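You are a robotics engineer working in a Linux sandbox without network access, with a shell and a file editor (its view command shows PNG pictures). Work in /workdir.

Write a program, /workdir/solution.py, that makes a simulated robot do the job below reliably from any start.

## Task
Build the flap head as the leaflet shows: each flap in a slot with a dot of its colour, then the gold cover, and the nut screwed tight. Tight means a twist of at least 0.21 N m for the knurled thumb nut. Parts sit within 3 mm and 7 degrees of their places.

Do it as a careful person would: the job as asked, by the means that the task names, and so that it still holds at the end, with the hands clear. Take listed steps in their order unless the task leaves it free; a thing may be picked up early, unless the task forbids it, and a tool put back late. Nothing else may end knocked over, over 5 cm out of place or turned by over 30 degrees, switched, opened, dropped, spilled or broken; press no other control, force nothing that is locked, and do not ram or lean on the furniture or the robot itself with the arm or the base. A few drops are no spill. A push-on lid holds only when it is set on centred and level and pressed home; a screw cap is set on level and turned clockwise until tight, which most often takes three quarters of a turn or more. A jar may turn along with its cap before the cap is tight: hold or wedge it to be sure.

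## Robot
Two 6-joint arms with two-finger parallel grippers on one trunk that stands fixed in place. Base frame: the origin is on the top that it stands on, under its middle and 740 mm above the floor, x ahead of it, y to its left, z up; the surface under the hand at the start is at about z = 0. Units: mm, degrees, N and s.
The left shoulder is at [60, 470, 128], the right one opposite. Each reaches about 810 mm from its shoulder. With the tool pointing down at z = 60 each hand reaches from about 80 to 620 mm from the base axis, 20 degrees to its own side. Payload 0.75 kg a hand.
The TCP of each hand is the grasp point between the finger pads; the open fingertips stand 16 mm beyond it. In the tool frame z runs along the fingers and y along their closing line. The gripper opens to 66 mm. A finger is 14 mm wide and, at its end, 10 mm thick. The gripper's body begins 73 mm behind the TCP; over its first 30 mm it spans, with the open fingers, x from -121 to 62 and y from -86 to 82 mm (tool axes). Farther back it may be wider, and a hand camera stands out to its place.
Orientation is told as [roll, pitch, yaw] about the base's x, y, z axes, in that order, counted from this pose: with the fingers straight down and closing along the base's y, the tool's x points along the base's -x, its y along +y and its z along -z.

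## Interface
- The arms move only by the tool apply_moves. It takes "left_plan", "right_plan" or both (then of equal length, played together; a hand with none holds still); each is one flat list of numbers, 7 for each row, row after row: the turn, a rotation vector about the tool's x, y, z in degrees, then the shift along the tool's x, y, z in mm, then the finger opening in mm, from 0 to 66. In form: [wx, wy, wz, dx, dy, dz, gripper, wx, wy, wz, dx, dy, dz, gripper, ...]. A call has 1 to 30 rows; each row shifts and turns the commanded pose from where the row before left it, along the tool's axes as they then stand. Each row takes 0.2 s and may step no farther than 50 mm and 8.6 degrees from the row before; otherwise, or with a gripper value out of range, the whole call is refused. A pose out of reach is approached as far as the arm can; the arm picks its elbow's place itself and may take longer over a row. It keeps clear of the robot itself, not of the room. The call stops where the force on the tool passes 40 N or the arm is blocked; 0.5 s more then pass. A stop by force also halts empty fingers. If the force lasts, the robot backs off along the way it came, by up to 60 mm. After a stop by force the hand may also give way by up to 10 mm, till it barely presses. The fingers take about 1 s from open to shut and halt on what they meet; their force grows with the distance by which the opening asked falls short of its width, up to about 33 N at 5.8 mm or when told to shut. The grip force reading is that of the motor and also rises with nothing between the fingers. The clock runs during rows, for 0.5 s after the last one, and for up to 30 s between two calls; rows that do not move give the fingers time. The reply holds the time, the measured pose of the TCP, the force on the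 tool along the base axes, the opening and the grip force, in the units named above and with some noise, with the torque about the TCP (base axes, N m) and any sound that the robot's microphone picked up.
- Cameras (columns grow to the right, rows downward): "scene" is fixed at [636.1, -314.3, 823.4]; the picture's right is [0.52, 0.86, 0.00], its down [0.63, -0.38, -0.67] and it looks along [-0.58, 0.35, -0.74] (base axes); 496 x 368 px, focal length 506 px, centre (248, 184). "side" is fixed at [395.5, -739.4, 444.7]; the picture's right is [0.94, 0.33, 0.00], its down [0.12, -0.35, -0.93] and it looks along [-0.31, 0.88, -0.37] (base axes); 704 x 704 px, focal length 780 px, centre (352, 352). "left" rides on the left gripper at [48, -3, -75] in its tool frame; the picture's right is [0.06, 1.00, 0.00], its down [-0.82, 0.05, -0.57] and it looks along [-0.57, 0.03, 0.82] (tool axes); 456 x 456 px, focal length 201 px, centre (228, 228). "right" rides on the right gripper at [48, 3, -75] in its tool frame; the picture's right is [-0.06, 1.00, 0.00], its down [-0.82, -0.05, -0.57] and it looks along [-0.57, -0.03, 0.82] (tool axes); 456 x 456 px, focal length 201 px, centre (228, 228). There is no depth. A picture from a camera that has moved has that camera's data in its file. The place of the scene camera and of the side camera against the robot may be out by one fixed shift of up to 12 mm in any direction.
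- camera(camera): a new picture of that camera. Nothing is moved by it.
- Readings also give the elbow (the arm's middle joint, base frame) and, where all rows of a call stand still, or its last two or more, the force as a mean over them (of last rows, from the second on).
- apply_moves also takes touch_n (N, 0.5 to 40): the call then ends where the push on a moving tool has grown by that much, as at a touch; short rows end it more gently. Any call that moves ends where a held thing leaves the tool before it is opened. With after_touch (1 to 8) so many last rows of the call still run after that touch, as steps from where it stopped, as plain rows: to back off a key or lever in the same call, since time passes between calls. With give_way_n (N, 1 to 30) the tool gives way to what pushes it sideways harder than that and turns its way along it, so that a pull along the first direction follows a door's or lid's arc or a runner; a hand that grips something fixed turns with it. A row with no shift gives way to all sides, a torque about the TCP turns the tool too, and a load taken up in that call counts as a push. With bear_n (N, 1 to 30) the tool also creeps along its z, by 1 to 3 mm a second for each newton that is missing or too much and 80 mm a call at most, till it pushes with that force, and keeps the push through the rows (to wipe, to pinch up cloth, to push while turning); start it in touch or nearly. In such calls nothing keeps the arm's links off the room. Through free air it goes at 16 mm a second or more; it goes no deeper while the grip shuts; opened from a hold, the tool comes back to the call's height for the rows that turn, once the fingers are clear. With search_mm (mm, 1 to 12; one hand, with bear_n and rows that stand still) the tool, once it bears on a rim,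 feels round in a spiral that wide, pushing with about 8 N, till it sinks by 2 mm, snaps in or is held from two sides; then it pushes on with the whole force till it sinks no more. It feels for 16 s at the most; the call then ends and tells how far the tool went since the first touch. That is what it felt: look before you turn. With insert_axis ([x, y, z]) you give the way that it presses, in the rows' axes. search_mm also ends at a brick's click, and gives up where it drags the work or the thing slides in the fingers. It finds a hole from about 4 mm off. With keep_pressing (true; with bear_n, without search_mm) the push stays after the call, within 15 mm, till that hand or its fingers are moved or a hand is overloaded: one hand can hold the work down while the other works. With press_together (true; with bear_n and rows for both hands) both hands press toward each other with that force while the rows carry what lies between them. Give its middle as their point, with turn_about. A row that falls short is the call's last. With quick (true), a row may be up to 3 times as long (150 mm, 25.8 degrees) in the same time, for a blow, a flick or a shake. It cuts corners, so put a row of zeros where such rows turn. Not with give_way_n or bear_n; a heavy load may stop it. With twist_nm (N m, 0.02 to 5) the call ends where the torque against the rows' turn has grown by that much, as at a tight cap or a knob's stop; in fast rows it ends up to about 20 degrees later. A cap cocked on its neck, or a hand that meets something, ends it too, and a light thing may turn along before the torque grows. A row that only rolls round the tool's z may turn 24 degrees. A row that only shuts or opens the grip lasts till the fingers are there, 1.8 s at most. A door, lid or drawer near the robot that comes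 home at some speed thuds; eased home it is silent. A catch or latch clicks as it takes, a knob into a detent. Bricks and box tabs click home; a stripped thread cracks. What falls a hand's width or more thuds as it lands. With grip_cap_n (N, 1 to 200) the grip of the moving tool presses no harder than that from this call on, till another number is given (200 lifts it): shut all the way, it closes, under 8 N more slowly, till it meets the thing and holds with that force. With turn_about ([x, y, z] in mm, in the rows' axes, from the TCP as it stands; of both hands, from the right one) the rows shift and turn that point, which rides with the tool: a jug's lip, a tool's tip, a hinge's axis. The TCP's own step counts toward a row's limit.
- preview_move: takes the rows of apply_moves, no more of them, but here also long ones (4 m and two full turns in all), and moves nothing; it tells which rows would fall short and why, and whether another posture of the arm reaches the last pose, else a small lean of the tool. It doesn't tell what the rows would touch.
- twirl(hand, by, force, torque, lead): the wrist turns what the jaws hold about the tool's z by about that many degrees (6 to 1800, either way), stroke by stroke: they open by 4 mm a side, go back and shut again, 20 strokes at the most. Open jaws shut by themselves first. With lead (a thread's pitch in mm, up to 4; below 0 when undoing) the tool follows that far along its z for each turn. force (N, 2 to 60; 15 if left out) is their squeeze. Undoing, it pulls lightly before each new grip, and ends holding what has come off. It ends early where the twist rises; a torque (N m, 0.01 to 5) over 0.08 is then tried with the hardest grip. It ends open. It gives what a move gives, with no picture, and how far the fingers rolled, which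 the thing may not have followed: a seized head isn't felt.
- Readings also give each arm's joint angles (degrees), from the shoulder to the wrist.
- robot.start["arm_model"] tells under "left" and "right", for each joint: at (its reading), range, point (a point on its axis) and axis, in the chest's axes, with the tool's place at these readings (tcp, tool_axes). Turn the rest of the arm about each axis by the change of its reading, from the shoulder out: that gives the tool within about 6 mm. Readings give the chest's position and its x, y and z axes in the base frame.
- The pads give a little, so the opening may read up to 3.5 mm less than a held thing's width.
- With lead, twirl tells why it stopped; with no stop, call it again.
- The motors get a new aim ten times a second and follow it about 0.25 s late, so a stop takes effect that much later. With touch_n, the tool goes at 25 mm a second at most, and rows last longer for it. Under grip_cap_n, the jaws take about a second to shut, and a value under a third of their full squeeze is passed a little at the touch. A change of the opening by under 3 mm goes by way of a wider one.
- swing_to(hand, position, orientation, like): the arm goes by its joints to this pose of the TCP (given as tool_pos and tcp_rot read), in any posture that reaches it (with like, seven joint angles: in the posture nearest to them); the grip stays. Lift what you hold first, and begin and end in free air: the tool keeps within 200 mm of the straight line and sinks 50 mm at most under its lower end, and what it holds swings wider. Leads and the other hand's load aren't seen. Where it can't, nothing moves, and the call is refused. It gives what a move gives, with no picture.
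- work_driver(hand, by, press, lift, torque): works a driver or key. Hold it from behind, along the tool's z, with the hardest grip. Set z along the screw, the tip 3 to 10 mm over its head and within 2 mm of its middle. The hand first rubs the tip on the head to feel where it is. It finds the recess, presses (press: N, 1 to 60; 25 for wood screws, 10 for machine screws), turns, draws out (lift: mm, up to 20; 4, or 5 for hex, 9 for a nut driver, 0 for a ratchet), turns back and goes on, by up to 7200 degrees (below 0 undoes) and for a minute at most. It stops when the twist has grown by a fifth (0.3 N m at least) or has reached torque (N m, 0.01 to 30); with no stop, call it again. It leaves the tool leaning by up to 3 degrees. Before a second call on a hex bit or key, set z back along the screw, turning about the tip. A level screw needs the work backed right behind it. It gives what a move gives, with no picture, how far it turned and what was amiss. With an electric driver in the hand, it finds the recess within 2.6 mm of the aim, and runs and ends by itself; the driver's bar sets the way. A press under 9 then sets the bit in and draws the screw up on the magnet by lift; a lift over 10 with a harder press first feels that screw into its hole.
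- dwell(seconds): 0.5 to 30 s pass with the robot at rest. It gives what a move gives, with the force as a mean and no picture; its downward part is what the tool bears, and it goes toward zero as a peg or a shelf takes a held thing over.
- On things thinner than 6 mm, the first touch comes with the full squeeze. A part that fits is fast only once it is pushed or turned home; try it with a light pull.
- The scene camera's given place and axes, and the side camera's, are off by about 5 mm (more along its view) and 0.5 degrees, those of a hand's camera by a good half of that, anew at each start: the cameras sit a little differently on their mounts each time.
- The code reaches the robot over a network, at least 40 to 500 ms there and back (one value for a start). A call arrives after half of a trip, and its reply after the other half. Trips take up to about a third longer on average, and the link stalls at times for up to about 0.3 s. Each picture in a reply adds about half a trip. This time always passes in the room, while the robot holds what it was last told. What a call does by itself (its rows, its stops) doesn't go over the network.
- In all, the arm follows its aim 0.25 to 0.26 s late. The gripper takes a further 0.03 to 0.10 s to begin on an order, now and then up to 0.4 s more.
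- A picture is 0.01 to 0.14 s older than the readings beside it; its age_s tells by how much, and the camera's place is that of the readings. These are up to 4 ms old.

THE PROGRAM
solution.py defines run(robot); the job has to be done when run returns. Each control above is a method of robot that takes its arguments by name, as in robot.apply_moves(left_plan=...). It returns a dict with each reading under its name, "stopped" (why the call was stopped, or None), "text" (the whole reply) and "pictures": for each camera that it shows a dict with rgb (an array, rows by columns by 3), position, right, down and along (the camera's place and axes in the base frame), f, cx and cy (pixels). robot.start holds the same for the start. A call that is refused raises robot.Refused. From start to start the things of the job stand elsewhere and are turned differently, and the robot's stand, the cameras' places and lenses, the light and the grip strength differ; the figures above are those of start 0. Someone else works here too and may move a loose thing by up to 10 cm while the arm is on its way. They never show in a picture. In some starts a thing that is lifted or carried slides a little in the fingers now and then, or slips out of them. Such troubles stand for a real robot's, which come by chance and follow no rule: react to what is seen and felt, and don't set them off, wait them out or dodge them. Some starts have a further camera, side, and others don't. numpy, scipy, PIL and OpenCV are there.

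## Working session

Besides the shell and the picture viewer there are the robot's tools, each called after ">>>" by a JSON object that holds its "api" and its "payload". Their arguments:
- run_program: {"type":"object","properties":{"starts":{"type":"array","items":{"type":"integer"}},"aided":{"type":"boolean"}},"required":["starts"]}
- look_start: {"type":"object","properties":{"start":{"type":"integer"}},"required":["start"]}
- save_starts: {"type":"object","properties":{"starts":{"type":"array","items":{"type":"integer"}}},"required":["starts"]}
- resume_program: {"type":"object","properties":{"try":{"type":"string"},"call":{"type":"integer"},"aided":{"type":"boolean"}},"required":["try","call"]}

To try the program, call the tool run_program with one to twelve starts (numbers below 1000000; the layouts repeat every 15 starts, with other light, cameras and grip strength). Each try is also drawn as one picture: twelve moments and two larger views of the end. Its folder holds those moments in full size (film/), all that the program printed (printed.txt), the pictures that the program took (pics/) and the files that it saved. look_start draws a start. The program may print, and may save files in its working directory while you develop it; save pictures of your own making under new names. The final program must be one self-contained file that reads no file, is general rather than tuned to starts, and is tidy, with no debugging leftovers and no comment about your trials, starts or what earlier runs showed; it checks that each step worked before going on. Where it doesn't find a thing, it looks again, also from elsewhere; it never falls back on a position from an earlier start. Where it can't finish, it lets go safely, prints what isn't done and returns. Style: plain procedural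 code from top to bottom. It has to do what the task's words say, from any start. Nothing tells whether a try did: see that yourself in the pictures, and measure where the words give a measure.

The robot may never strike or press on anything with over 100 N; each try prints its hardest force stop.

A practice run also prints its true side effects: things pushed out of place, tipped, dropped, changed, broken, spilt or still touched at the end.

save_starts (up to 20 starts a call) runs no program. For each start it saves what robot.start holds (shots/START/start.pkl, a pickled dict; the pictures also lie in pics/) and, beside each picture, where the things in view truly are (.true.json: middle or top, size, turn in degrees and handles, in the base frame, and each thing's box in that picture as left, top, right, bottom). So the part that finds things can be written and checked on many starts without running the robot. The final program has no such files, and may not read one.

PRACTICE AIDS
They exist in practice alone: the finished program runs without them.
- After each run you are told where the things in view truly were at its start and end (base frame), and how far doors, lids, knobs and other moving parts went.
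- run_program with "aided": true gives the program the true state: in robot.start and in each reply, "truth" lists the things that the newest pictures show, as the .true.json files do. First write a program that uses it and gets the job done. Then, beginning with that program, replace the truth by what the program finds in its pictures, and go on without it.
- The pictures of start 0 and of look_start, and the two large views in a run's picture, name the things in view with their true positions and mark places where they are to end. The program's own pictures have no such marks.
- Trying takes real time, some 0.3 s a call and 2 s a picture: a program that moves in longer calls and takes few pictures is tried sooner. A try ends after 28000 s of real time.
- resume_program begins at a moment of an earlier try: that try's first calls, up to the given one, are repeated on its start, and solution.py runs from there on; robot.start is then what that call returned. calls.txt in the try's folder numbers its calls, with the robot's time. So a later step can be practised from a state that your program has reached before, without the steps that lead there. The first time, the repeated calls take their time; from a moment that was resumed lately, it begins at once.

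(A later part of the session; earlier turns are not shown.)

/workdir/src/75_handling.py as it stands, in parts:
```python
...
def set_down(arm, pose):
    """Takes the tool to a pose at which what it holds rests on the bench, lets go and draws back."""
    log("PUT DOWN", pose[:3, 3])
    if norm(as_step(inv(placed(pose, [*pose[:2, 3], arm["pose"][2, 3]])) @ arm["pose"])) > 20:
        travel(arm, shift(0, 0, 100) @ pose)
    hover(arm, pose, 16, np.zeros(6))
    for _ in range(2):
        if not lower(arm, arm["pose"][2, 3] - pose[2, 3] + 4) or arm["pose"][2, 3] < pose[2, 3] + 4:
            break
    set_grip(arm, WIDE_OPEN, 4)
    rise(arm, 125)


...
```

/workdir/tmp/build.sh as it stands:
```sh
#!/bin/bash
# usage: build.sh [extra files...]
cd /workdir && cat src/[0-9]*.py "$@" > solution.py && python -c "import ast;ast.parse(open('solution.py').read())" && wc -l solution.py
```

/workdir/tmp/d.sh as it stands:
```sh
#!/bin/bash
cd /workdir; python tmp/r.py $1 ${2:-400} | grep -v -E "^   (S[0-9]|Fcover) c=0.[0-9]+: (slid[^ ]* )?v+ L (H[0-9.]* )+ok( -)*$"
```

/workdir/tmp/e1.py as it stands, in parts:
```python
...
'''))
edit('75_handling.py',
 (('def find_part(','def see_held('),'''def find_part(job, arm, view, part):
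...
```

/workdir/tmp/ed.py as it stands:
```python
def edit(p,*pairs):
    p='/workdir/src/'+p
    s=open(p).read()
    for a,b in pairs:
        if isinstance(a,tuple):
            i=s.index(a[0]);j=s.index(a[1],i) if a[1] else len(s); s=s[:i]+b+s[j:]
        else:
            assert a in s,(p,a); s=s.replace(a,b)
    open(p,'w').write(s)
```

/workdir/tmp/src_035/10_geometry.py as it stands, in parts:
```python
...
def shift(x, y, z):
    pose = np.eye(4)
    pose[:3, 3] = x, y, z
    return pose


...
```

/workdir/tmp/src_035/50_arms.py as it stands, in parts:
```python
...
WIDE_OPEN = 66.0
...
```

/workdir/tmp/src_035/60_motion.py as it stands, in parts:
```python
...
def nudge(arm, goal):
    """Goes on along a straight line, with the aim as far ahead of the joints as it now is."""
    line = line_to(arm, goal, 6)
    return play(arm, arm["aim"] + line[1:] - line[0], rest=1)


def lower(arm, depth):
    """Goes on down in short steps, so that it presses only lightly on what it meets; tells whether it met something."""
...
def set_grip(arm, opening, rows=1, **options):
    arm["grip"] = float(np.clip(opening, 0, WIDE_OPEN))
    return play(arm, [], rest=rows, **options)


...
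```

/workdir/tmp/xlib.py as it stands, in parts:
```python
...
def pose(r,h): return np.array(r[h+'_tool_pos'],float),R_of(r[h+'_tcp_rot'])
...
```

```bash
cd /workdir; sed -n 84,140p runs/036_start4/log.txt | cut -c1-200; cat runs/036_start4/printed.txt | tail -5
```

```text
   face upright 58 37
      [view 25 t=384]   pick 0.96 [ 0.09 -0.23 -0.    0.05  0.13 -0.6 ]
   face upright 56 36
      [view 26 t=390]   pick 0.94 [ 0.07  0.13 -0.01 -0.07  0.47  0.34]
   face upright 52 30
   gap 29.9 33.0 [ 0.12  0.04 -0.45  0.85  0.48  0.25] 17.86794249827173
   fix aim after: stopped in row 7 (left hand): the held thing left the tool; the commanded pose is now the measured one
=========== now recover
      [view 27 t=405]seek nut left []
      [view 28 t=422]seek nut left [('upright', 0.86, array([126.92, 300.28,   9.87]))]
   low grasp [  0.03 315.     0.  ]
FETCH nut [126.92 300.28   9.87]
      [view 29 t=438]   pick 0.8 [-0.03 -0.53  0.   -1.11  1.6  -2.4 ]
   face upright 44 66
TURN inverted [125.84 301.74   6.7 ] 0.1025561883020644
      [view 30 t=454]   pick 0.86 [ 0.84 -1.04 -0.01 -0.98 -0.16  2.84]
   face inverted 59 37
      [view 31 t=460]   pick 0.84 [-0.06  0.09  0.    0.42 -0.13 -0.31]
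      [view 32 t=466]   pick 0.72 [-0.27 -0.19 -0.    0.27 -0.05 -0.27]
   gap 31.2 33.2 [-0.15 -0.21 -0.16  0.79 -0.07 -0.42] 16.254796891288294
   free 72 0.714391601963758
      [view 33 t=483]   free 74 0.714391601963758
      [view 34 t=487]   free 89 0.37765015788967143
PUT DOWN [168.   300.    22.76]
      lower 2.5 [ 0.01  0.17 -0.14] 3.8
      lower 5.0 [ 0.09  0.46 -0.24] 2.7
      lower 7.4 [ 0.25  0.6  -0.32] 3.0
      lower 2.5 [ 0.01  0.2  -0.1 ] 2.7
      lower 4.9 [ 0.09  0.39 -0.19] 2.0
      lower 7.4 [ 0.23  0.49 -0.26] 2.9
      [view 35 t=514]seek nut left [('upright', 0.99, array([161.67, 273.25,  12.69]))]
   low grasp [  0.01 270.     0.  ]
FETCH nut [161.67 273.25  12.69]
      [view 36 t=533]   pick 0.9 [ 0.25 -0.17 -0.    0.19  1.27 -0.49]
   face upright 50 31
      [view 37 t=540]   pick 0.98 [ 0.19 -0.15 -0.01  0.12  0.52 -0.33]
   face upright 58 35
      [view 38 t=551]   pick 0.97 [-0.08 -0.05 -0.   -0.01  0.17  0.02]
   face upright 55 35
   gap 29.9 32.8 [-0.07 -0.42  0.2   0.25  0.59  0.02] 19.103482364054912
      [view 39 t=559]   held [-0.03  1.72  0.03 -1.45 -0.09  0.2 ] 29.9
   free 59 0.07053469936419472
PUT DOWN [216.   300.    18.07]
      lower 2.4 [-0.15  0.4  -2.57] 2.5
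      lower 4.8 [ 0.28 -0.3  -5.12] 2.8
      lower 7.3 [-0.1   0.01 -7.09] 3.5
      lower 9.7 [-0.42  0.59 -8.91] 3.4
      lower 12.1 [ -0.81   0.89 -11.42] 2.3
      lower 14.5 [ -0.58   0.59 -13.52] 3.0
      lower 16.9 [ -0.62   0.88 -16.18] 2.8
      lower 19.3 [ -0.82   1.05 -16.68] 13.6
      [view 40 t=591]seek nut left []
      [view 41 t=614]seek nut left [('upright', 0.86, array([214.5 , 303.64,  13.07]))]
   low grasp [  0.01 330.     0.  ]
      [view 42 t=636]   pick 0.88 [-0.1   0.04  0.    0.25  1.25 -0.19]
   face upright 51 29
      [view 43 t=643]   pick 0.96 [ 0.23  0.11 -0.   -0.11  0.3  -0.26]
GOT IT 1
Not done: 9 of the flaps, the cover, the nut.
```

```bash
cd /workdir/tmp; cp -r ../src src_036; python - <<'E'
from ed import edit
edit('75_handling.py',
('''        if not lower(arm, arm["pose"][2, 3] - pose[2, 3] + 4) or arm["pose"][2, 3] < pose[2, 3] + 4:
            break
    set_grip(arm, WIDE_OPEN, 4)
''','''        if not lower(arm, arm["pose"][2, 3] - pose[2, 3] + 3) or arm["pose"][2, 3] < pose[2, 3] + 4:
            break
    nudge(arm, shift(0, 0, 3) @ arm["pose"])
    set_grip(arm, WIDE_OPEN, 4)
'''),
('''at which what it holds rests on the bench, lets go and draws back."""''','''at which what it holds rests on the bench, eases off, lets go and draws back."""'''))
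E
cd ..; tmp/build.sh tmp/dev.py; cat tmp/r.py | head -60
```

```text
1948 solution.py
import sys,glob,re
def nums(s): return [float(x) for x in re.findall(r'-?\d+\.?\d*(?:e-?\d+)?',s)]
for f in sorted(glob.glob(f'/workdir/runs/{sys.argv[1]}_*/log.txt')):
    out=[];cur=None;grip=None;plain=0
    def flush():
        global cur,plain
        if cur is None: return
        head,toks=cur
        if all(t in('L','H','i','ok','v','-') for t in toks) and toks.count('L')<=3 and toks.count('H')<=2: plain+=1
        else: out.append(head+' '+' '.join(toks).replace('v v','vv').replace('v v','vv').replace(', ',','))
    cur=('start',[])
    for l in open(f):
        v=re.findall(r'\[view (\d+)',l);v='#'+v[-1] if v else '';l=re.sub(r' *\[view \d+ t=\d+\]','',l).strip();w=l.split();T=cur[1]
        if not w: continue
        n=nums(l)
        if w[0] in('SLOT','FETCH'): flush();cur=(f'{w[0][0]}{w[1]} c={l.split("cost")[1].split()[0]}:',[])
        elif w[0]=='pick':
            if n[0]<0.66: T.append(f'p{n[0]}{v}')
        elif w[0]=='gap': grip=n[1]
        elif w[0]=='held':
            if 'None' in l: T.append(f'HELDFAIL{v} gap{n[-1]}')
            elif max(map(abs,n[:3]))>4 or max(map(abs,n[3:6]))>3: T.append(f'slid{v}{n[:6]}')
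        elif w[0]=='hub':
            if n[0]<0.7: T.append(f'h{n[0]}{v}')
            if len(n)>12 and (max(map(abs,n[7:10]))>4 or max(map(abs,n[10:13]))>3): T.append(f'slid{v}{n[7:13]}')
        elif w[0]=='land': T.append('L')
        elif w[0] in('short','lower'): pass
        elif w[0]=='hover': T.append('v')
        elif w[0]=='rim': T.append(f'rim{v}{n[:3]}')
        elif w[0]=='in':
            T.append('INFAIL'+v if 'None' in l else 'i' if n[2]<-1.5 and max(map(abs,n[3:6]))<4 else f'in{v}{n}')
        elif w[0]=='home': T.append('H' if n[2]<3 else f'H{n[2]}')
        elif w[0]=='sits': T.append('ok' if n[0]>0.55 and abs(n[3])<2.5 and abs(n[1])+abs(n[2])<2.5 and 'True' in l else f'sits{v}{n[:4]}{w[-1]}')
        elif w[0]=='seek':
            if l.endswith('[]'): T.append('-')
            elif 'lying' in l or 'on its' in l: T.append('ODD'+v)
        elif w[0] in('stroke','turned','bearings','free','low'): pass
        elif w[0]=='tight':
            if n[1]<0.33: T.append(f'TIGHT{n[1]:.2f}')
        elif l.startswith('fix aim'):
            s=l[15:]
            if s!='None' and 'twist' not in s and 'torque' not in s: T.append('['+re.sub(r'stopped in row \d+ \(\w+ hand\): ','',s)[:28]+']')
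        else: T.append('|'+l[:90]+v)
    flush()
    print('==',f.split('/')[-2],'grip',grip,'plain',plain)
    for o in out: print('  ',o[:int(sys.argv[2]) if len(sys.argv)>2 else 330])
```

>>> {"api": "run_program", "payload": {"starts": [72,73,74,75,76,77,78,79,80,81,82,83]}}

```text
start 72: the program ran to its end; ended at 1166 s after 585 calls; force stops 0; side effects: none; picture: runs/037_start72/film.png
truly, at the start (base frame, mm): red abrasive flap middle [152.0, -162.0, 26.0], turned -167.0 degrees; green abrasive flap middle [225.0, -192.0, 26.0], turned -167.0 degrees; blue abrasive flap middle [90.0, -177.0, 26.0], turned -167.0 degrees; red abrasive flap middle [204.0, -102.0, 26.0], turned -167.0 degrees; green abrasive flap middle [142.0, -117.0, 26.0], turned -167.0 degrees; blue abrasive flap middle [163.0, -207.0, 26.0], turned -167.0 degrees; red abrasive flap middle [101.0, -221.0, 26.0], turned -167.0 degrees; green abrasive flap middle [79.0, -132.0, 26.0], turned -167.0 degrees; blue abrasive flap middle [215.0, -147.0, 26.0], turned -167.0 degrees; gold cover disc middle [238.0, 241.0, 5.0], turned 113.0 degrees; knurled thumb nut middle [123.0, 239.0, 8.0], turned 85.0 degrees; sample clevis pin middle [155.0, 630.0, 38.0], turned 110.0 degrees; black pin block middle [155.0, 630.0, 9.0], turned 86.0 degrees; cream flap holder middle [152.0, -162.0, 8.0], turned 103.0 degrees
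truly, at the end (base frame, mm): red abrasive flap middle [133.0, -18.0, 57.0], turned -120.0 degrees; green abrasive flap middle [188.0, 48.0, 57.0], turned 40.0 degrees; blue abrasive flap middle [114.0, 5.0, 57.0], turned -160.0 degrees; red abrasive flap middle [198.0, 20.0, 57.0], turned 0.0 degrees; green abrasive flap middle [114.0, 35.0, 57.0], turned 160.0 degrees; blue abrasive flap middle [163.0, 63.0, 58.0], turned 80.0 degrees; red abrasive flap middle [133.0, 58.0, 57.0], turned 120.0 degrees; green abrasive flap middle [162.0, -23.0, 57.0], turned -80.0 degrees; blue abrasive flap middle [188.0, -8.0, 57.0], turned -40.0 degrees; gold cover disc middle [156.0, 19.0, 81.0], turned 81.0 degrees; knurled thumb nut middle [155.0, 20.0, 93.0], turned 52.0 degrees; sample clevis pin middle [155.0, 630.0, 38.0], turned 110.0 degrees; new element middle [215.0, -630.0, 15.0], turned 90.0 degrees; black pin block middle [155.0, 630.0, 9.0], turned 86.0 degrees; cream flap holder middle [153.0, -162.0, 8.0], turned 103.0 degrees
The flap head is built and its nut is tight.

start 73: the program ran to its end; ended at 957 s after 578 calls; force stops 0; side effects: none; picture: runs/037_start73/film.png
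truly, at the start (base frame, mm): red abrasive flap middle [72.0, -166.0, 26.0], turned 179.0 degrees; green abrasive flap middle [135.0, -214.0, 26.0], turned 179.0 degrees; blue abrasive flap middle [8.0, -165.0, 26.0], turned 179.0 degrees; red abrasive flap middle [137.0, -122.0, 26.0], turned 179.0 degrees; green abrasive flap middle [73.0, -120.0, 26.0], turned 179.0 degrees; blue abrasive flap middle [71.0, -212.0, 26.0], turned 179.0 degrees; red abrasive flap middle [7.0, -211.0, 26.0], turned 179.0 degrees; green abrasive flap middle [9.0, -119.0, 26.0], turned 179.0 degrees; blue abrasive flap middle [136.0, -168.0, 26.0], turned 179.0 degrees; gold cover disc middle [198.0, 146.0, 5.0], turned 117.0 degrees; knurled thumb nut middle [100.0, 206.0, 8.0], turned 76.0 degrees; new element middle [215.0, -630.0, 15.0], turned 90.0 degrees; sample clevis pin middle [155.0, 630.0, 38.0], turned 110.0 degrees; black pin block middle [155.0, 630.0, 9.0], turned 86.0 degrees; cream flap holder middle [73.0, -166.0, 8.0], turned 89.0 degrees
truly, at the end (base frame, mm): red abrasive flap middle [198.0, 20.0, 57.0], turned 0.0 degrees; green abrasive flap middle [189.0, 48.0, 58.0], turned 40.0 degrees; blue abrasive flap middle [114.0, 5.0, 57.0], turned -160.0 degrees; red abrasive flap middle [133.0, -17.0, 57.0], turned -120.0 degrees; green abrasive flap middle [114.0, 35.0, 58.0], turned 160.0 degrees; blue abrasive flap middle [162.0, 63.0, 57.0], turned 80.0 degrees; red abrasive flap middle [133.0, 58.0, 58.0], turned 120.0 degrees; green abrasive flap middle [163.0, -23.0, 57.0], turned -80.0 degrees; blue abrasive flap middle [188.0, -8.0, 57.0], turned -40.0 degrees; gold cover disc middle [155.0, 19.0, 81.0], turned 112.0 degrees; knurled thumb nut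 middle [155.0, 20.0, 93.0], turned 70.0 degrees; sample clevis pin middle [155.0, 630.0, 38.0], turned 110.0 degrees; new element middle [215.0, -630.0, 15.0], turned 90.0 degrees; black pin block middle [155.0, 630.0, 9.0], turned 86.0 degrees; cream flap holder middle [72.0, -167.0, 8.0], turned 89.0 degrees
The flap head is built and its nut is tight.

start 74: the program ran to its end; ended at 1216 s after 648 calls; force stops 0; side effects: none; picture: runs/037_start74/film.png
truly, at the start (base frame, mm): red abrasive flap middle [70.0, -181.0, 26.0], turned -178.0 degrees; green abrasive flap middle [136.0, -225.0, 26.0], turned -178.0 degrees; blue abrasive flap middle [7.0, -184.0, 26.0], turned -178.0 degrees; red abrasive flap middle [133.0, -133.0, 26.0], turned -178.0 degrees; green abrasive flap middle [69.0, -135.0, 26.0], turned -178.0 degrees; blue abrasive flap middle [72.0, -227.0, 26.0], turned -178.0 degrees; red abrasive flap middle [8.0, -230.0, 26.0], turned -178.0 degrees; green abrasive flap middle [5.0, -138.0, 26.0], turned -178.0 degrees; blue abrasive flap middle [134.0, -179.0, 26.0], turned -178.0 degrees; gold cover disc middle [271.0, 166.0, 5.0], turned 53.0 degrees; knurled thumb nut middle [137.0, 215.0, 8.0], turned 103.0 degrees; sample clevis pin middle [155.0, 630.0, 38.0], turned 110.0 degrees; black pin block middle [155.0, 630.0, 9.0], turned 86.0 degrees; cream flap holder middle [71.0, -181.0, 8.0], turned 92.0 degrees
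truly, at the end (base frame, mm): red abrasive flap middle [198.0, 20.0, 57.0], turned 0.0 degrees; green abrasive flap middle [188.0, 48.0, 57.0], turned 40.0 degrees; blue abrasive flap middle [114.0, 5.0, 57.0], turned -160.0 degrees; red abrasive flap middle [133.0, -18.0, 57.0], turned -120.0 degrees; green abrasive flap middle [114.0, 35.0, 58.0], turned 160.0 degrees; blue abrasive flap middle [163.0, 63.0, 58.0], turned 80.0 degrees; red abrasive flap middle [133.0, 58.0, 57.0], turned 120.0 degrees; green abrasive flap middle [163.0, -23.0, 57.0], turned -80.0 degrees; blue abrasive flap middle [188.0, -8.0, 57.0], turned -40.0 degrees; gold cover disc middle [156.0, 20.0, 81.0], turned 35.0 degrees; knurled thumb nut middle [155.0, 20.0, 93.0], turned 79.0 degrees; new element middle [215.0, -630.0, 15.0], turned 90.0 degrees; cream flap holder middle [71.0, -181.0, 8.0], turned 92.0 degrees
The flap head is built and its nut is tight.

start 75: the program ran to its end; ended at 1013 s after 600 calls; force stops 0; side effects: none; picture: runs/037_start75/film.png
truly, at the start (base frame, mm): red abrasive flap middle [70.0, -176.0, 26.0], turned -175.0 degrees; green abrasive flap middle [137.0, -217.0, 26.0], turned -175.0 degrees; blue abrasive flap middle [6.0, -181.0, 26.0], turned -175.0 degrees; red abrasive flap middle [130.0, -125.0, 26.0], turned -175.0 degrees; green abrasive flap middle [66.0, -130.0, 26.0], turned -175.0 degrees; blue abrasive flap middle [73.0, -222.0, 26.0], turned -175.0 degrees; red abrasive flap middle [10.0, -227.0, 26.0], turned -175.0 degrees; green abrasive flap middle [2.0, -135.0, 26.0], turned -175.0 degrees; blue abrasive flap middle [134.0, -171.0, 26.0], turned -175.0 degrees; gold cover disc middle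 [174.0, 181.0, 5.0], turned 63.0 degrees; knurled thumb nut middle [56.0, 106.0, 8.0], turned 79.0 degrees; sample clevis pin middle [155.0, 630.0, 38.0], turned 110.0 degrees; black pin block middle [155.0, 630.0, 9.0], turned 86.0 degrees; new element middle [215.0, -630.0, 15.0], turned 90.0 degrees
truly, at the end (base frame, mm): red abrasive flap middle [198.0, 20.0, 57.0], turned 0.0 degrees; green abrasive flap middle [114.0, 35.0, 57.0], turned 160.0 degrees; blue abrasive flap middle [163.0, 63.0, 58.0], turned 80.0 degrees; red abrasive flap middle [133.0, -17.0, 57.0], turned -120.0 degrees; green abrasive flap middle [188.0, 48.0, 57.0], turned 40.0 degrees; blue abrasive flap middle [188.0, -8.0, 57.0], turned -40.0 degrees; red abrasive flap middle [133.0, 58.0, 58.0], turned 120.0 degrees; green abrasive flap middle [163.0, -23.0, 57.0], turned -80.0 degrees; blue abrasive flap middle [114.0, 5.0, 57.0], turned -160.0 degrees; gold cover disc middle [155.0, 19.0, 81.0], turned 45.0 degrees; knurled thumb nut middle [155.0, 20.0, 93.0], turned 54.0 degrees; new element middle [215.0, -630.0, 15.0], turned 90.0 degrees; cream flap holder middle [70.0, -175.0, 8.0], turned 95.0 degrees
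The flap head is built and its nut is tight.

start 76: the program ran to its end; ended at 1123 s after 639 calls; force stops 0; side effects: none; picture: runs/037_start76/film.png
truly, at the start (base frame, mm): red abrasive flap middle [91.0, -159.0, 26.0], turned -167.0 degrees; green abrasive flap middle [164.0, -189.0, 26.0], turned -167.0 degrees; blue abrasive flap middle [29.0, -173.0, 26.0], turned -167.0 degrees; red abrasive flap middle [143.0, -99.0, 26.0], turned -167.0 degrees; green abrasive flap middle [81.0, -114.0, 26.0], turned -167.0 degrees; blue abrasive flap middle [102.0, -204.0, 26.0], turned -167.0 degrees; red abrasive flap middle [40.0, -218.0, 26.0], turned -167.0 degrees; green abrasive flap middle [19.0, -129.0, 26.0], turned -167.0 degrees; blue abrasive flap middle [154.0, -144.0, 26.0], turned -167.0 degrees; gold cover disc middle [232.0, 252.0, 5.0], turned 121.0 degrees; knurled thumb nut middle [43.0, 215.0, 8.0], turned 117.0 degrees; sample clevis pin middle [155.0, 680.0, 38.0], turned 110.0 degrees; new element middle [215.0, -580.0, 15.0], turned 90.0 degrees; black pin block middle [155.0, 680.0, 9.0], turned 86.0 degrees; cream flap holder middle [91.0, -159.0, 8.0], turned 103.0 degrees
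truly, at the end (base frame, mm): red abrasive flap middle [198.0, 70.0, 57.0], turned 0.0 degrees; green abrasive flap middle [188.0, 98.0, 57.0], turned 40.0 degrees; blue abrasive flap middle [163.0, 113.0, 57.0], turned 80.0 degrees; red abrasive flap middle [133.0, 108.0, 57.0], turned 120.0 degrees; green abrasive flap middle [114.0, 85.0, 58.0], turned 160.0 degrees; blue abrasive flap middle [188.0, 42.0, 57.0], turned -40.0 degrees; red abrasive flap middle [133.0, 33.0, 57.0], turned -120.0 degrees; green abrasive flap middle [163.0, 27.0, 57.0], turned -80.0 degrees; blue abrasive flap middle [114.0, 55.0, 57.0], turned -160.0 degrees; gold cover disc middle [156.0, 70.0, 81.0], turned 122.0 degrees; knurled thumb nut middle [155.0, 70.0, 93.0], turned 120.0 degrees; new element middle [215.0, -580.0, 15.0], turned 90.0 degrees; cream flap holder middle [90.0, -146.0, 8.0], turned 103.0 degrees; clear filter bowl middle [185.0, -780.0, 92.0], turned 90.0 degrees
The flap head is built and its nut is tight.

start 77: the program ran to its end; ended at 1425 s after 736 calls; force stops 0; side effects: none; picture: runs/037_start77/film.png
truly, at the start (base frame, mm): red abrasive flap middle [63.0, -186.0, 26.0], turned -169.0 degrees; green abrasive flap middle [135.0, -219.0, 26.0], turned -169.0 degrees; blue abrasive flap middle [0.0, -198.0, 26.0], turned -169.0 degrees; red abrasive flap middle [118.0, -129.0, 26.0], turned -169.0 degrees; green abrasive flap middle [55.0, -141.0, 26.0], turned -169.0 degrees; blue abrasive flap middle [72.0, -231.0, 26.0], turned -169.0 degrees; red abrasive flap middle [9.0, -243.0, 26.0], turned -169.0 degrees; green abrasive flap middle [-8.0, -153.0, 26.0], turned -169.0 degrees; blue abrasive flap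 middle [126.0, -174.0, 26.0], turned -169.0 degrees; gold cover disc middle [261.0, 134.0, 5.0], turned 55.0 degrees; knurled thumb nut middle [136.0, 215.0, 8.0], turned 60.0 degrees; new element middle [215.0, -630.0, 15.0], turned 90.0 degrees; sample clevis pin middle [155.0, 630.0, 38.0], turned 110.0 degrees; black pin block middle [155.0, 630.0, 9.0], turned 86.0 degrees
truly, at the end (base frame, mm): red abrasive flap middle [198.0, 20.0, 57.0], turned 0.0 degrees; green abrasive flap middle [189.0, 48.0, 58.0], turned 40.0 degrees; blue abrasive flap middle [114.0, 5.0, 57.0], turned -160.0 degrees; red abrasive flap middle [133.0, -18.0, 57.0], turned -120.0 degrees; green abrasive flap middle [114.0, 35.0, 57.0], turned 160.0 degrees; blue abrasive flap middle [163.0, 63.0, 57.0], turned 80.0 degrees; red abrasive flap middle [133.0, 58.0, 58.0], turned 120.0 degrees; green abrasive flap middle [163.0, -23.0, 57.0], turned -80.0 degrees; blue abrasive flap middle [188.0, -8.0, 57.0], turned -40.0 degrees; gold cover disc middle [156.0, 20.0, 81.0], turned 68.0 degrees; knurled thumb nut middle [155.0, 20.0, 93.0], turned 26.0 degrees; sample clevis pin middle [155.0, 630.0, 38.0], turned 110.0 degrees; black pin block middle [155.0, 630.0, 9.0], turned 86.0 degrees; cream flap holder middle [64.0, -187.0, 8.0], turned 100.0 degrees
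The flap head is built and its nut is tight.

start 78: the program ran to its end; ended at 999 s after 581 calls; force stops 0; side effects: none; picture: runs/037_start78/film.png
truly, at the start (base frame, mm): red abrasive flap middle [77.0, -162.0, 26.0], turned 166.0 degrees; green abrasive flap middle [127.0, -223.0, 26.0], turned 166.0 degrees; blue abrasive flap middle [15.0, -146.0, 26.0], turned 166.0 degrees; red abrasive flap middle [150.0, -134.0, 26.0], turned 166.0 degrees; green abrasive flap middle [88.0, -118.0, 26.0], turned 166.0 degrees; blue abrasive flap middle [65.0, -207.0, 26.0], turned 166.0 degrees; red abrasive flap middle [3.0, -191.0, 26.0], turned 166.0 degrees; green abrasive flap middle [26.0, -102.0, 26.0], turned 166.0 degrees; blue abrasive flap middle [139.0, -178.0, 26.0], turned 166.0 degrees; gold cover disc middle [247.0, 143.0, 5.0], turned 127.0 degrees; knurled thumb nut middle [103.0, 126.0, 8.0], turned 107.0 degrees; sample clevis pin middle [155.0, 630.0, 38.0], turned 110.0 degrees; black pin block middle [155.0, 630.0, 9.0], turned 86.0 degrees; cream flap holder middle [77.0, -162.0, 8.0], turned 76.0 degrees; new element middle [215.0, -630.0, 15.0], turned 90.0 degrees
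truly, at the end (base frame, mm): red abrasive flap middle [133.0, 58.0, 57.0], turned 120.0 degrees; green abrasive flap middle [114.0, 35.0, 57.0], turned 160.0 degrees; blue abrasive flap middle [114.0, 5.0, 57.0], turned -160.0 degrees; red abrasive flap middle [133.0, -18.0, 57.0], turned -120.0 degrees; green abrasive flap middle [188.0, 48.0, 57.0], turned 40.0 degrees; blue abrasive flap middle [188.0, -8.0, 57.0], turned -40.0 degrees; red abrasive flap middle [198.0, 20.0, 57.0], turned 0.0 degrees; green abrasive flap middle [163.0, -23.0, 57.0], turned -80.0 degrees; blue abrasive flap middle [163.0, 63.0, 58.0], turned 80.0 degrees; gold cover disc middle [155.0, 19.0, 81.0], turned 125.0 degrees; knurled thumb nut middle [155.0, 20.0, 93.0], turned 102.0 degrees; sample clevis pin middle [155.0, 630.0, 38.0], turned 110.0 degrees; black pin block middle [155.0, 630.0, 9.0], turned 86.0 degrees; cream flap holder middle [77.0, -159.0, 8.0], turned 75.0 degrees
The flap head is built and its nut is tight.

start 79: the program ran to its end; ended at 1263 s after 620 calls; force stops 0; side effects: none; picture: runs/037_start79/film.png
truly, at the start (base frame, mm): red abrasive flap middle [101.0, -148.0, 26.0], turned -176.0 degrees; green abrasive flap middle [168.0, -190.0, 26.0], turned -176.0 degrees; blue abrasive flap middle [37.0, -152.0, 26.0], turned -176.0 degrees; red abrasive flap middle [162.0, -98.0, 26.0], turned -176.0 degrees; green abrasive flap middle [98.0, -102.0, 26.0], turned -176.0 degrees; blue abrasive flap middle [104.0, -194.0, 26.0], turned -176.0 degrees; red abrasive flap middle [40.0, -198.0, 26.0], turned -176.0 degrees; green abrasive flap middle [34.0, -106.0, 26.0], turned -176.0 degrees; blue abrasive flap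 middle [165.0, -144.0, 26.0], turned -176.0 degrees; gold cover disc middle [138.0, 202.0, 5.0], turned 96.0 degrees; knurled thumb nut middle [21.0, 212.0, 8.0], turned 109.0 degrees; new element middle [165.0, -580.0, 15.0], turned 90.0 degrees; sample clevis pin middle [105.0, 680.0, 38.0], turned 110.0 degrees
truly, at the end (base frame, mm): red abrasive flap middle [83.0, 108.0, 58.0], turned 120.0 degrees; green abrasive flap middle [138.0, 98.0, 57.0], turned 40.0 degrees; blue abrasive flap middle [113.0, 113.0, 57.0], turned 80.0 degrees; red abrasive flap middle [83.0, 32.0, 58.0], turned -120.0 degrees; green abrasive flap middle [112.0, 27.0, 57.0], turned -80.0 degrees; blue abrasive flap middle [138.0, 42.0, 57.0], turned -40.0 degrees; red abrasive flap middle [148.0, 70.0, 57.0], turned 0.0 degrees; green abrasive flap middle [64.0, 85.0, 58.0], turned 160.0 degrees; blue abrasive flap middle [64.0, 55.0, 57.0], turned -160.0 degrees; gold cover disc middle [106.0, 70.0, 81.0], turned 72.0 degrees; knurled thumb nut middle [105.0, 70.0, 93.0], turned 101.0 degrees; new element middle [165.0, -580.0, 15.0], turned 90.0 degrees; sample clevis pin middle [105.0, 680.0, 38.0], turned 110.0 degrees; black pin block middle [105.0, 680.0, 9.0], turned 86.0 degrees; cream flap holder middle [101.0, -143.0, 8.0], turned 94.0 degrees; clear filter bowl middle [135.0, -780.0, 92.0], turned 90.0 degrees
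The flap head is built and its nut is tight.

start 80: the program ran to its end; ended at 1133 s after 661 calls; force stops 0; side effects: none; picture: runs/037_start80/film.png
truly, at the start (base frame, mm): red abrasive flap middle [99.0, -161.0, 26.0], turned -172.0 degrees; green abrasive flap middle [168.0, -198.0, 26.0], turned -172.0 degrees; blue abrasive flap middle [35.0, -169.0, 26.0], turned -172.0 degrees; red abrasive flap middle [156.0, -106.0, 26.0], turned -172.0 degrees; green abrasive flap middle [93.0, -115.0, 26.0], turned -172.0 degrees; blue abrasive flap middle [105.0, -206.0, 26.0], turned -172.0 degrees; red abrasive flap middle [42.0, -215.0, 26.0], turned -172.0 degrees; green abrasive flap middle [29.0, -124.0, 26.0], turned -172.0 degrees; blue abrasive flap middle [162.0, -152.0, 26.0], turned -172.0 degrees; gold cover disc middle [271.0, 227.0, 5.0], turned 78.0 degrees; knurled thumb nut middle [114.0, 149.0, 8.0], turned 94.0 degrees; sample clevis pin middle [155.0, 630.0, 38.0], turned 110.0 degrees; black pin block middle [155.0, 630.0, 9.0], turned 86.0 degrees; new element middle [215.0, -630.0, 15.0], turned 90.0 degrees; cream flap holder middle [99.0, -161.0, 8.0], turned 98.0 degrees
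truly, at the end (base frame, mm): red abrasive flap middle [198.0, 20.0, 57.0], turned 0.0 degrees; green abrasive flap middle [188.0, 48.0, 57.0], turned 40.0 degrees; blue abrasive flap middle [188.0, -8.0, 57.0], turned -40.0 degrees; red abrasive flap middle [133.0, -17.0, 57.0], turned -120.0 degrees; green abrasive flap middle [114.0, 35.0, 57.0], turned 160.0 degrees; blue abrasive flap middle [162.0, 63.0, 57.0], turned 80.0 degrees; red abrasive flap middle [133.0, 58.0, 57.0], turned 120.0 degrees; green abrasive flap middle [163.0, -23.0, 57.0], turned -80.0 degrees; blue abrasive flap middle [114.0, 5.0, 57.0], turned -160.0 degrees; gold cover disc middle [155.0, 19.0, 81.0], turned 65.0 degrees; knurled thumb nut middle [155.0, 20.0, 93.0], turned -54.0 degrees; sample clevis pin middle [155.0, 630.0, 38.0], turned 110.0 degrees; new element middle [215.0, -630.0, 15.0], turned 90.0 degrees; black pin block middle [155.0, 630.0, 9.0], turned 86.0 degrees; cream flap holder middle [99.0, -160.0, 8.0], turned 98.0 degrees
The flap head is built and its nut is tight.

start 81: the program ran to its end; ended at 1472 s after 761 calls; force stops 0; side effects: none; picture: runs/037_start81/film.png
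truly, at the start (base frame, mm): red abrasive flap middle [93.0, -190.0, 26.0], turned 149.0 degrees; green abrasive flap middle [125.0, -262.0, 26.0], turned 149.0 degrees; blue abrasive flap middle [38.0, -157.0, 26.0], turned 149.0 degrees; red abrasive flap middle [172.0, -183.0, 26.0], turned 149.0 degrees; green abrasive flap middle [117.0, -150.0, 26.0], turned 149.0 degrees; blue abrasive flap middle [70.0, -230.0, 26.0], turned 149.0 degrees; red abrasive flap middle [15.0, -197.0, 26.0], turned 149.0 degrees; green abrasive flap middle [62.0, -118.0, 26.0], turned 149.0 degrees; blue abrasive flap middle [148.0, -222.0, 26.0], turned 149.0 degrees; gold cover disc middle [288.0, 143.0, 5.0], turned 79.0 degrees; knurled thumb nut middle [5.0, 241.0, 8.0], turned 105.0 degrees; new element middle [215.0, -580.0, 15.0], turned 90.0 degrees; sample clevis pin middle [155.0, 680.0, 38.0], turned 110.0 degrees; black pin block middle [155.0, 680.0, 9.0], turned 86.0 degrees; cream flap holder middle [93.0, -190.0, 8.0], turned 59.0 degrees
truly, at the end (base frame, mm): red abrasive flap middle [133.0, 33.0, 57.0], turned -120.0 degrees; green abrasive flap middle [162.0, 27.0, 57.0], turned -80.0 degrees; blue abrasive flap middle [114.0, 55.0, 57.0], turned -160.0 degrees; red abrasive flap middle [133.0, 108.0, 58.0], turned 120.0 degrees; green abrasive flap middle [114.0, 85.0, 57.0], turned 160.0 degrees; blue abrasive flap middle [163.0, 113.0, 58.0], turned 80.0 degrees; red abrasive flap middle [198.0, 70.0, 57.0], turned 0.0 degrees; green abrasive flap middle [189.0, 98.0, 58.0], turned 40.0 degrees; blue abrasive flap middle [188.0, 42.0, 57.0], turned -40.0 degrees; gold cover disc middle [156.0, 70.0, 81.0], turned 107.0 degrees; knurled thumb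 nut middle [155.0, 70.0, 93.0], turned 113.0 degrees; new element middle [215.0, -580.0, 15.0], turned 90.0 degrees; cream flap holder middle [93.0, -190.0, 8.0], turned 60.0 degrees; sample clevis pin middle [155.0, 680.0, 38.0], turned 110.0 degrees; black pin block middle [155.0, 680.0, 9.0], turned 86.0 degrees; clear filter bowl middle [185.0, -780.0, 92.0], turned 90.0 degrees
The flap head is built and its nut is tight.

start 82: the program ran to its end; ended at 1091 s after 613 calls; force stops 0; side effects: none; picture: runs/037_start82/film.png
truly, at the start (base frame, mm): red abrasive flap middle [210.0, 151.0, 26.0], turned 15.0 degrees; green abrasive flap middle [137.0, 179.0, 26.0], turned 15.0 degrees; blue abrasive flap middle [272.0, 167.0, 26.0], turned 15.0 degrees; red abrasive flap middle [160.0, 90.0, 26.0], turned 15.0 degrees; green abrasive flap middle [222.0, 107.0, 26.0], turned 15.0 degrees; blue abrasive flap middle [199.0, 196.0, 26.0], turned 15.0 degrees; red abrasive flap middle [261.0, 212.0, 26.0], turned 15.0 degrees; green abrasive flap middle [284.0, 123.0, 26.0], turned 15.0 degrees; blue abrasive flap middle [149.0, 135.0, 26.0], turned 15.0 degrees; gold cover disc middle [3.0, -255.0, 5.0], turned -103.0 degrees; knurled thumb nut middle [146.0, -251.0, 8.0], turned -79.0 degrees; cream flap holder middle [210.0, 151.0, 8.0], turned -75.0 degrees; leaflet middle [488.0, -29.0, 133.0], turned -100.0 degrees; sample clevis pin middle [145.0, -680.0, 38.0], turned -70.0 degrees; black pin block middle [145.0, -680.0, 9.0], turned -94.0 degrees
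truly, at the end (base frame, mm): red abrasive flap middle [167.0, -107.0, 57.0], turned -60.0 degrees; green abrasive flap middle [112.0, -98.0, 57.0], turned -140.0 degrees; blue abrasive flap middle [137.0, -113.0, 57.0], turned -100.0 degrees; red abrasive flap middle [167.0, -32.0, 57.0], turned 60.0 degrees; green abrasive flap middle [137.0, -27.0, 57.0], turned 100.0 degrees; blue abrasive flap middle [112.0, -42.0, 57.0], turned 140.0 degrees; red abrasive flap middle [102.0, -70.0, 57.0], turned 180.0 degrees; green abrasive flap middle [186.0, -85.0, 57.0], turned -20.0 degrees; blue abrasive flap middle [186.0, -55.0, 57.0], turned 20.0 degrees; gold cover disc middle [145.0, -70.0, 81.0], turned -140.0 degrees; knurled thumb nut middle [145.0, -70.0, 93.0], turned -83.0 degrees; cream flap holder middle [211.0, 148.0, 8.0], turned -75.0 degrees; sample clevis pin middle [145.0, -680.0, 38.0], turned -70.0 degrees; black pin block middle [145.0, -680.0, 9.0], turned -94.0 degrees; clear filter bowl middle [115.0, 780.0, 92.0], turned -90.0 degrees; leaflet middle [464.0, 780.0, 133.0], turned -90.0 degrees
The flap head is built and its nut is tight.

start 83: the program ran to its end; ended at 1086 s after 594 calls; force stops 0; side effects: none; picture: runs/037_start83/film.png
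truly, at the start (base frame, mm): red abrasive flap middle [143.0, -193.0, 26.0], turned -147.0 degrees; green abrasive flap middle [221.0, -197.0, 26.0], turned -147.0 degrees; blue abrasive flap middle [89.0, -227.0, 26.0], turned -147.0 degrees; red abrasive flap middle [172.0, -119.0, 26.0], turned -147.0 degrees; green abrasive flap middle [118.0, -154.0, 26.0], turned -147.0 degrees; blue abrasive flap middle [168.0, -231.0, 26.0], turned -147.0 degrees; red abrasive flap middle [114.0, -266.0, 26.0], turned -147.0 degrees; green abrasive flap middle [64.0, -188.0, 26.0], turned -147.0 degrees; blue abrasive flap middle [197.0, -158.0, 26.0], turned -147.0 degrees; gold cover disc middle [251.0, 266.0, 5.0], turned 117.0 degrees; knurled thumb nut middle [122.0, 298.0, 8.0], turned 52.0 degrees; new element middle [215.0, -580.0, 15.0], turned 90.0 degrees; clear filter bowl middle [185.0, -780.0, 92.0], turned 90.0 degrees; sample clevis pin middle [155.0, 680.0, 38.0], turned 110.0 degrees; black pin block middle [155.0, 680.0, 9.0], turned 86.0 degrees
truly, at the end (base frame, mm): red abrasive flap middle [133.0, 108.0, 57.0], turned 120.0 degrees; green abrasive flap middle [188.0, 98.0, 57.0], turned 40.0 degrees; blue abrasive flap middle [188.0, 42.0, 57.0], turned -40.0 degrees; red abrasive flap middle [133.0, 32.0, 57.0], turned -120.0 degrees; green abrasive flap middle [163.0, 27.0, 57.0], turned -80.0 degrees; blue abrasive flap middle [163.0, 113.0, 58.0], turned 80.0 degrees; red abrasive flap middle [198.0, 70.0, 57.0], turned 0.0 degrees; green abrasive flap middle [114.0, 85.0, 57.0], turned 160.0 degrees; blue abrasive flap middle [114.0, 55.0, 57.0], turned -160.0 degrees; gold cover disc middle [156.0, 70.0, 81.0], turned 117.0 degrees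; knurled thumb nut middle [155.0, 70.0, 93.0], turned 8.0 degrees; new element middle [215.0, -580.0, 15.0], turned 90.0 degrees; cream flap holder middle [143.0, -193.0, 8.0], turned 123.0 degrees; sample clevis pin middle [155.0, 680.0, 38.0], turned 110.0 degrees; black pin block middle [155.0, 680.0, 9.0], turned 86.0 degrees; clear filter bowl middle [185.0, -780.0, 92.0], turned 90.0 degrees
The flap head is built and its nut is tight.
```

```bash
cd /workdir; ls runs | tail -13; tmp/d.sh 037 300; echo; grep -h "tight" runs/037_*/log.txt | cut -c1-80; echo; grep -h "face" runs/037_*/log.txt | sed 's/.*face//' | tr '\n' ';'
```

```text
036_start7
037_start72
037_start73
037_start74
037_start75
037_start76
037_start77
037_start78
037_start79
037_start80
037_start81
037_start82
037_start83

   tight -18.595168010603558 0.4489899214066604 0.08799947348340822
   tight -29.675068928801707 0.3666557248165421 0.11742905261949851
   tight -16.77877662199359 0.37837256467891267 0.1089012374146289
   tight -25.830754791037457 0.3697538118464089 0.09554700285428533
   tight -16.63589020876051 0.4159348332885129 0.09497163428949407
   tight 14.612573688132699 0.1671778688533683 0.040767524709806956
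   tight 14.856772865846285 0.1642053932585249 0.047481253057777104
   tight 14.785321022254294 0.14433210048708767 0.06175521693952711
   tight -23.887966840734176 0.3626081193813705 0.09824688631516568
   tight -29.504134433278544 0.4923160490113725 0.08585938462838469
   tight -3.9251676220629435 0.4210594075475661 0.12008044551014653
   tight -22.622552611020257 0.3936933157881738 0.09247556432879676
   tight -5.210528576925628 0.3581642885878822 0.09328224568082441
   tight -15.809652519285041 0.3834667014080809 0.0952543123094633
   tight -15.499169455740326 0.37052724980001006 0.10643920654873221

 upright 51 29; upright 50 29; upright 57 40; upright 58 35; upright 54 44; upright 53 31; upright 55 32; upright 54 33; upright 51 30; upright 56 37; upright 59 37; upright 56 36; upright 50 31; upright 55 33; upright 55 37; upright 51 30; upright 54 32; upright 58 34; upright 33 46; inverted 54 31; upright 57 33; upright 54 38; upright 58 41; upright 53 38; upright 57 34;Traceback (most recent call last):
  File "/workdir/tmp/r.py", line 16, in <module>
    if w[0] in('SLOT','FETCH'): flush();cur=(f'{w[0][0]}{w[1]} c={l.split("cost")[1].split()[0]}:',[])
                                                                  ~~~~~~~~~~~~~~~^^^
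IndexError: list index out of range
```

```bash
cd /workdir; sed -i 's/cur=(f.{w\[0\]\[0\]}{w\[1\]} c={l.split("cost")\[1\].split()\[0\]}:.,\[\])/cur=(f"{w[0][0]}{w[1]} c={(l.split(chr(99)+chr(111)+chr(115)+chr(116))+[chr(48)+chr(46)+chr(48)])[1].split()[0]}:",[])/' tmp/r.py; sed -i "s/elif w\[0\] in('stroke','turned','bearings','free','low'): pass/elif w[0] in('stroke','turned','bearings','free','low','face','started'): pass/" tmp/r.py; tmp/d.sh 037 330; grep -l "inverted" runs/037_*/log.txt; grep -c tight runs/037_*/log.txt
```

```text
== 037_start72 grip 30.9 plain 10
   S4 c=0.03: v L L rim[-0.79,0.33,-2.38] vvv L H ok
== 037_start73 grip 32.7 plain 11
== 037_start74 grip 33.4 plain 10
   S4 c=0.02: vvv L L rim[-1.0,0.37,-0.93] vvvv L L rim[-0.68,0.34,-2.55] vvv L L rim[-1.16,0.41,-0.5] vvvvv L H ok
   Fnut c=0.0: vvv L L rim[-0.63,0.52,-3.74] v L slid#101[-0.19,10.98,-0.01,0.0,0.07,-4.2] L rim[0.79,-2.37,0.82] vvvvv L slid#102[-0.26,4.26,0.03,-0.63,-0.21,-0.32] L |OFF CENTRE ok
== 037_start75 grip 19.9 plain 11
   Fnut c=0.0: vvvv L L rim[0.1,0.22,-2.49] vv L ok
== 037_start76 grip 33.0 plain 10
   S8 c=0.03: slid#77[-0.14,-1.49,0.03,1.03,-0.11,-4.21] vvvvv L L rim[-0.96,0.89,2.2] vvv L H ok - -
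   Fcover c=0.0: [the held thing left the tool]
   Fnut c=0.0: v L slid#102[-0.12,5.78,0.01,-1.19,-0.02,-0.28] L ok
== 037_start77 grip 32.9 plain 8
   S0 c=0.02: slid#13[0.13,-1.63,0.07,0.28,0.03,-3.34] vvvvv L L rim[-0.12,0.09,-2.18] vvv L H ok
   Fnut c=0.0: vvvv L L rim[-0.44,0.42,-3.89] vvvvv L L rim[0.69,-1.81,1.2] vvvvv L TIGHT0.17 TIGHT0.16 TIGHT0.14 ok
== 037_start78 grip 33.1 plain 12
== 037_start79 grip 28.2 plain 9
   S0 c=0.06: vvvv L L rim[0.06,0.64,-2.16] vvv L H ok
   S4 c=2.98: p0.63#44 vvvvv L H ok
   Fnut c=0.0: h0.69#96 h0.69#97 vvvvv L ok
== 037_start80 grip 23.7 plain 9
   Fcover c=0.0: p0.01#83
   Fcover c=0.0: vv L L rim[0.39,0.44,-2.29] vv L H ok
   Fnut c=0.0: v L L rim[-0.02,0.4,-1.08] vvvvv L slid#101[-0.08,5.63,-0.01,-1.06,0.03,-0.54] L rim[-0.39,0.33,-1.2] vvv L L rim[0.52,-1.68,0.78] vvvvv L |OFF CENTRE ok
== 037_start81 grip 24.5 plain 4
   S0 c=0.08: slid#13[0.01,-6.0,0.29,2.98,-0.18,-8.92] vvv L H3.18 H sits#15[0.82,0.3,0.02,-0.25]False
   Fnut c=0.0: |TURN rolling [-39.96 206.21  14.17] 0.8556168370357407 p0.35#95 - - - - - - -
   Fnut c=0.0: |TURN inverted [-47.2  197.17   6.17] 0.11205618997000732 |PUT DOWN [ 96.   252.    24.16] |TURN rolling [ 88.3  246.14  15.13] 0.7286274430241029 |PUT DOWN [144.   228.    20.86]
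   Fnut c=0.0: vvvvv L L rim[-0.23,0.38,-1.26] v L L rim[-0.35,0.12,-0.97] v L L rim[-0.03,-0.64,-0.89] v L |OFF CENTRE [the held thing left the tool] ok
== 037_start82 grip 33.1 plain 10
   S3 c=0.07: vvvvv L H3.2 H sits#25[0.82,0.21,-0.03,-0.61]False
== 037_start83 grip 32.8 plain 7
   S0 c=0.1: vvvvv L H H sits#15[0.83,0.06,0.12,-1.01]False
   S3 c=0.07: vvvv L H4.53 H sits#23[0.85,0.18,0.22,-0.8]False
   S2 c=0.08: vv L H7.61 H4.78 H sits#63[0.77,0.24,0.32,1.31]False
runs/037_start81/log.txt
runs/037_start72/log.txt:1
runs/037_start73/log.txt:1
runs/037_start74/log.txt:1
runs/037_start75/log.txt:1
runs/037_start76/log.txt:1
runs/037_start77/log.txt:4
runs/037_start78/log.txt:1
runs/037_start79/log.txt:1
runs/037_start80/log.txt:1
runs/037_start81/log.txt:1
runs/037_start82/log.txt:1
runs/037_start83/log.txt:1
```

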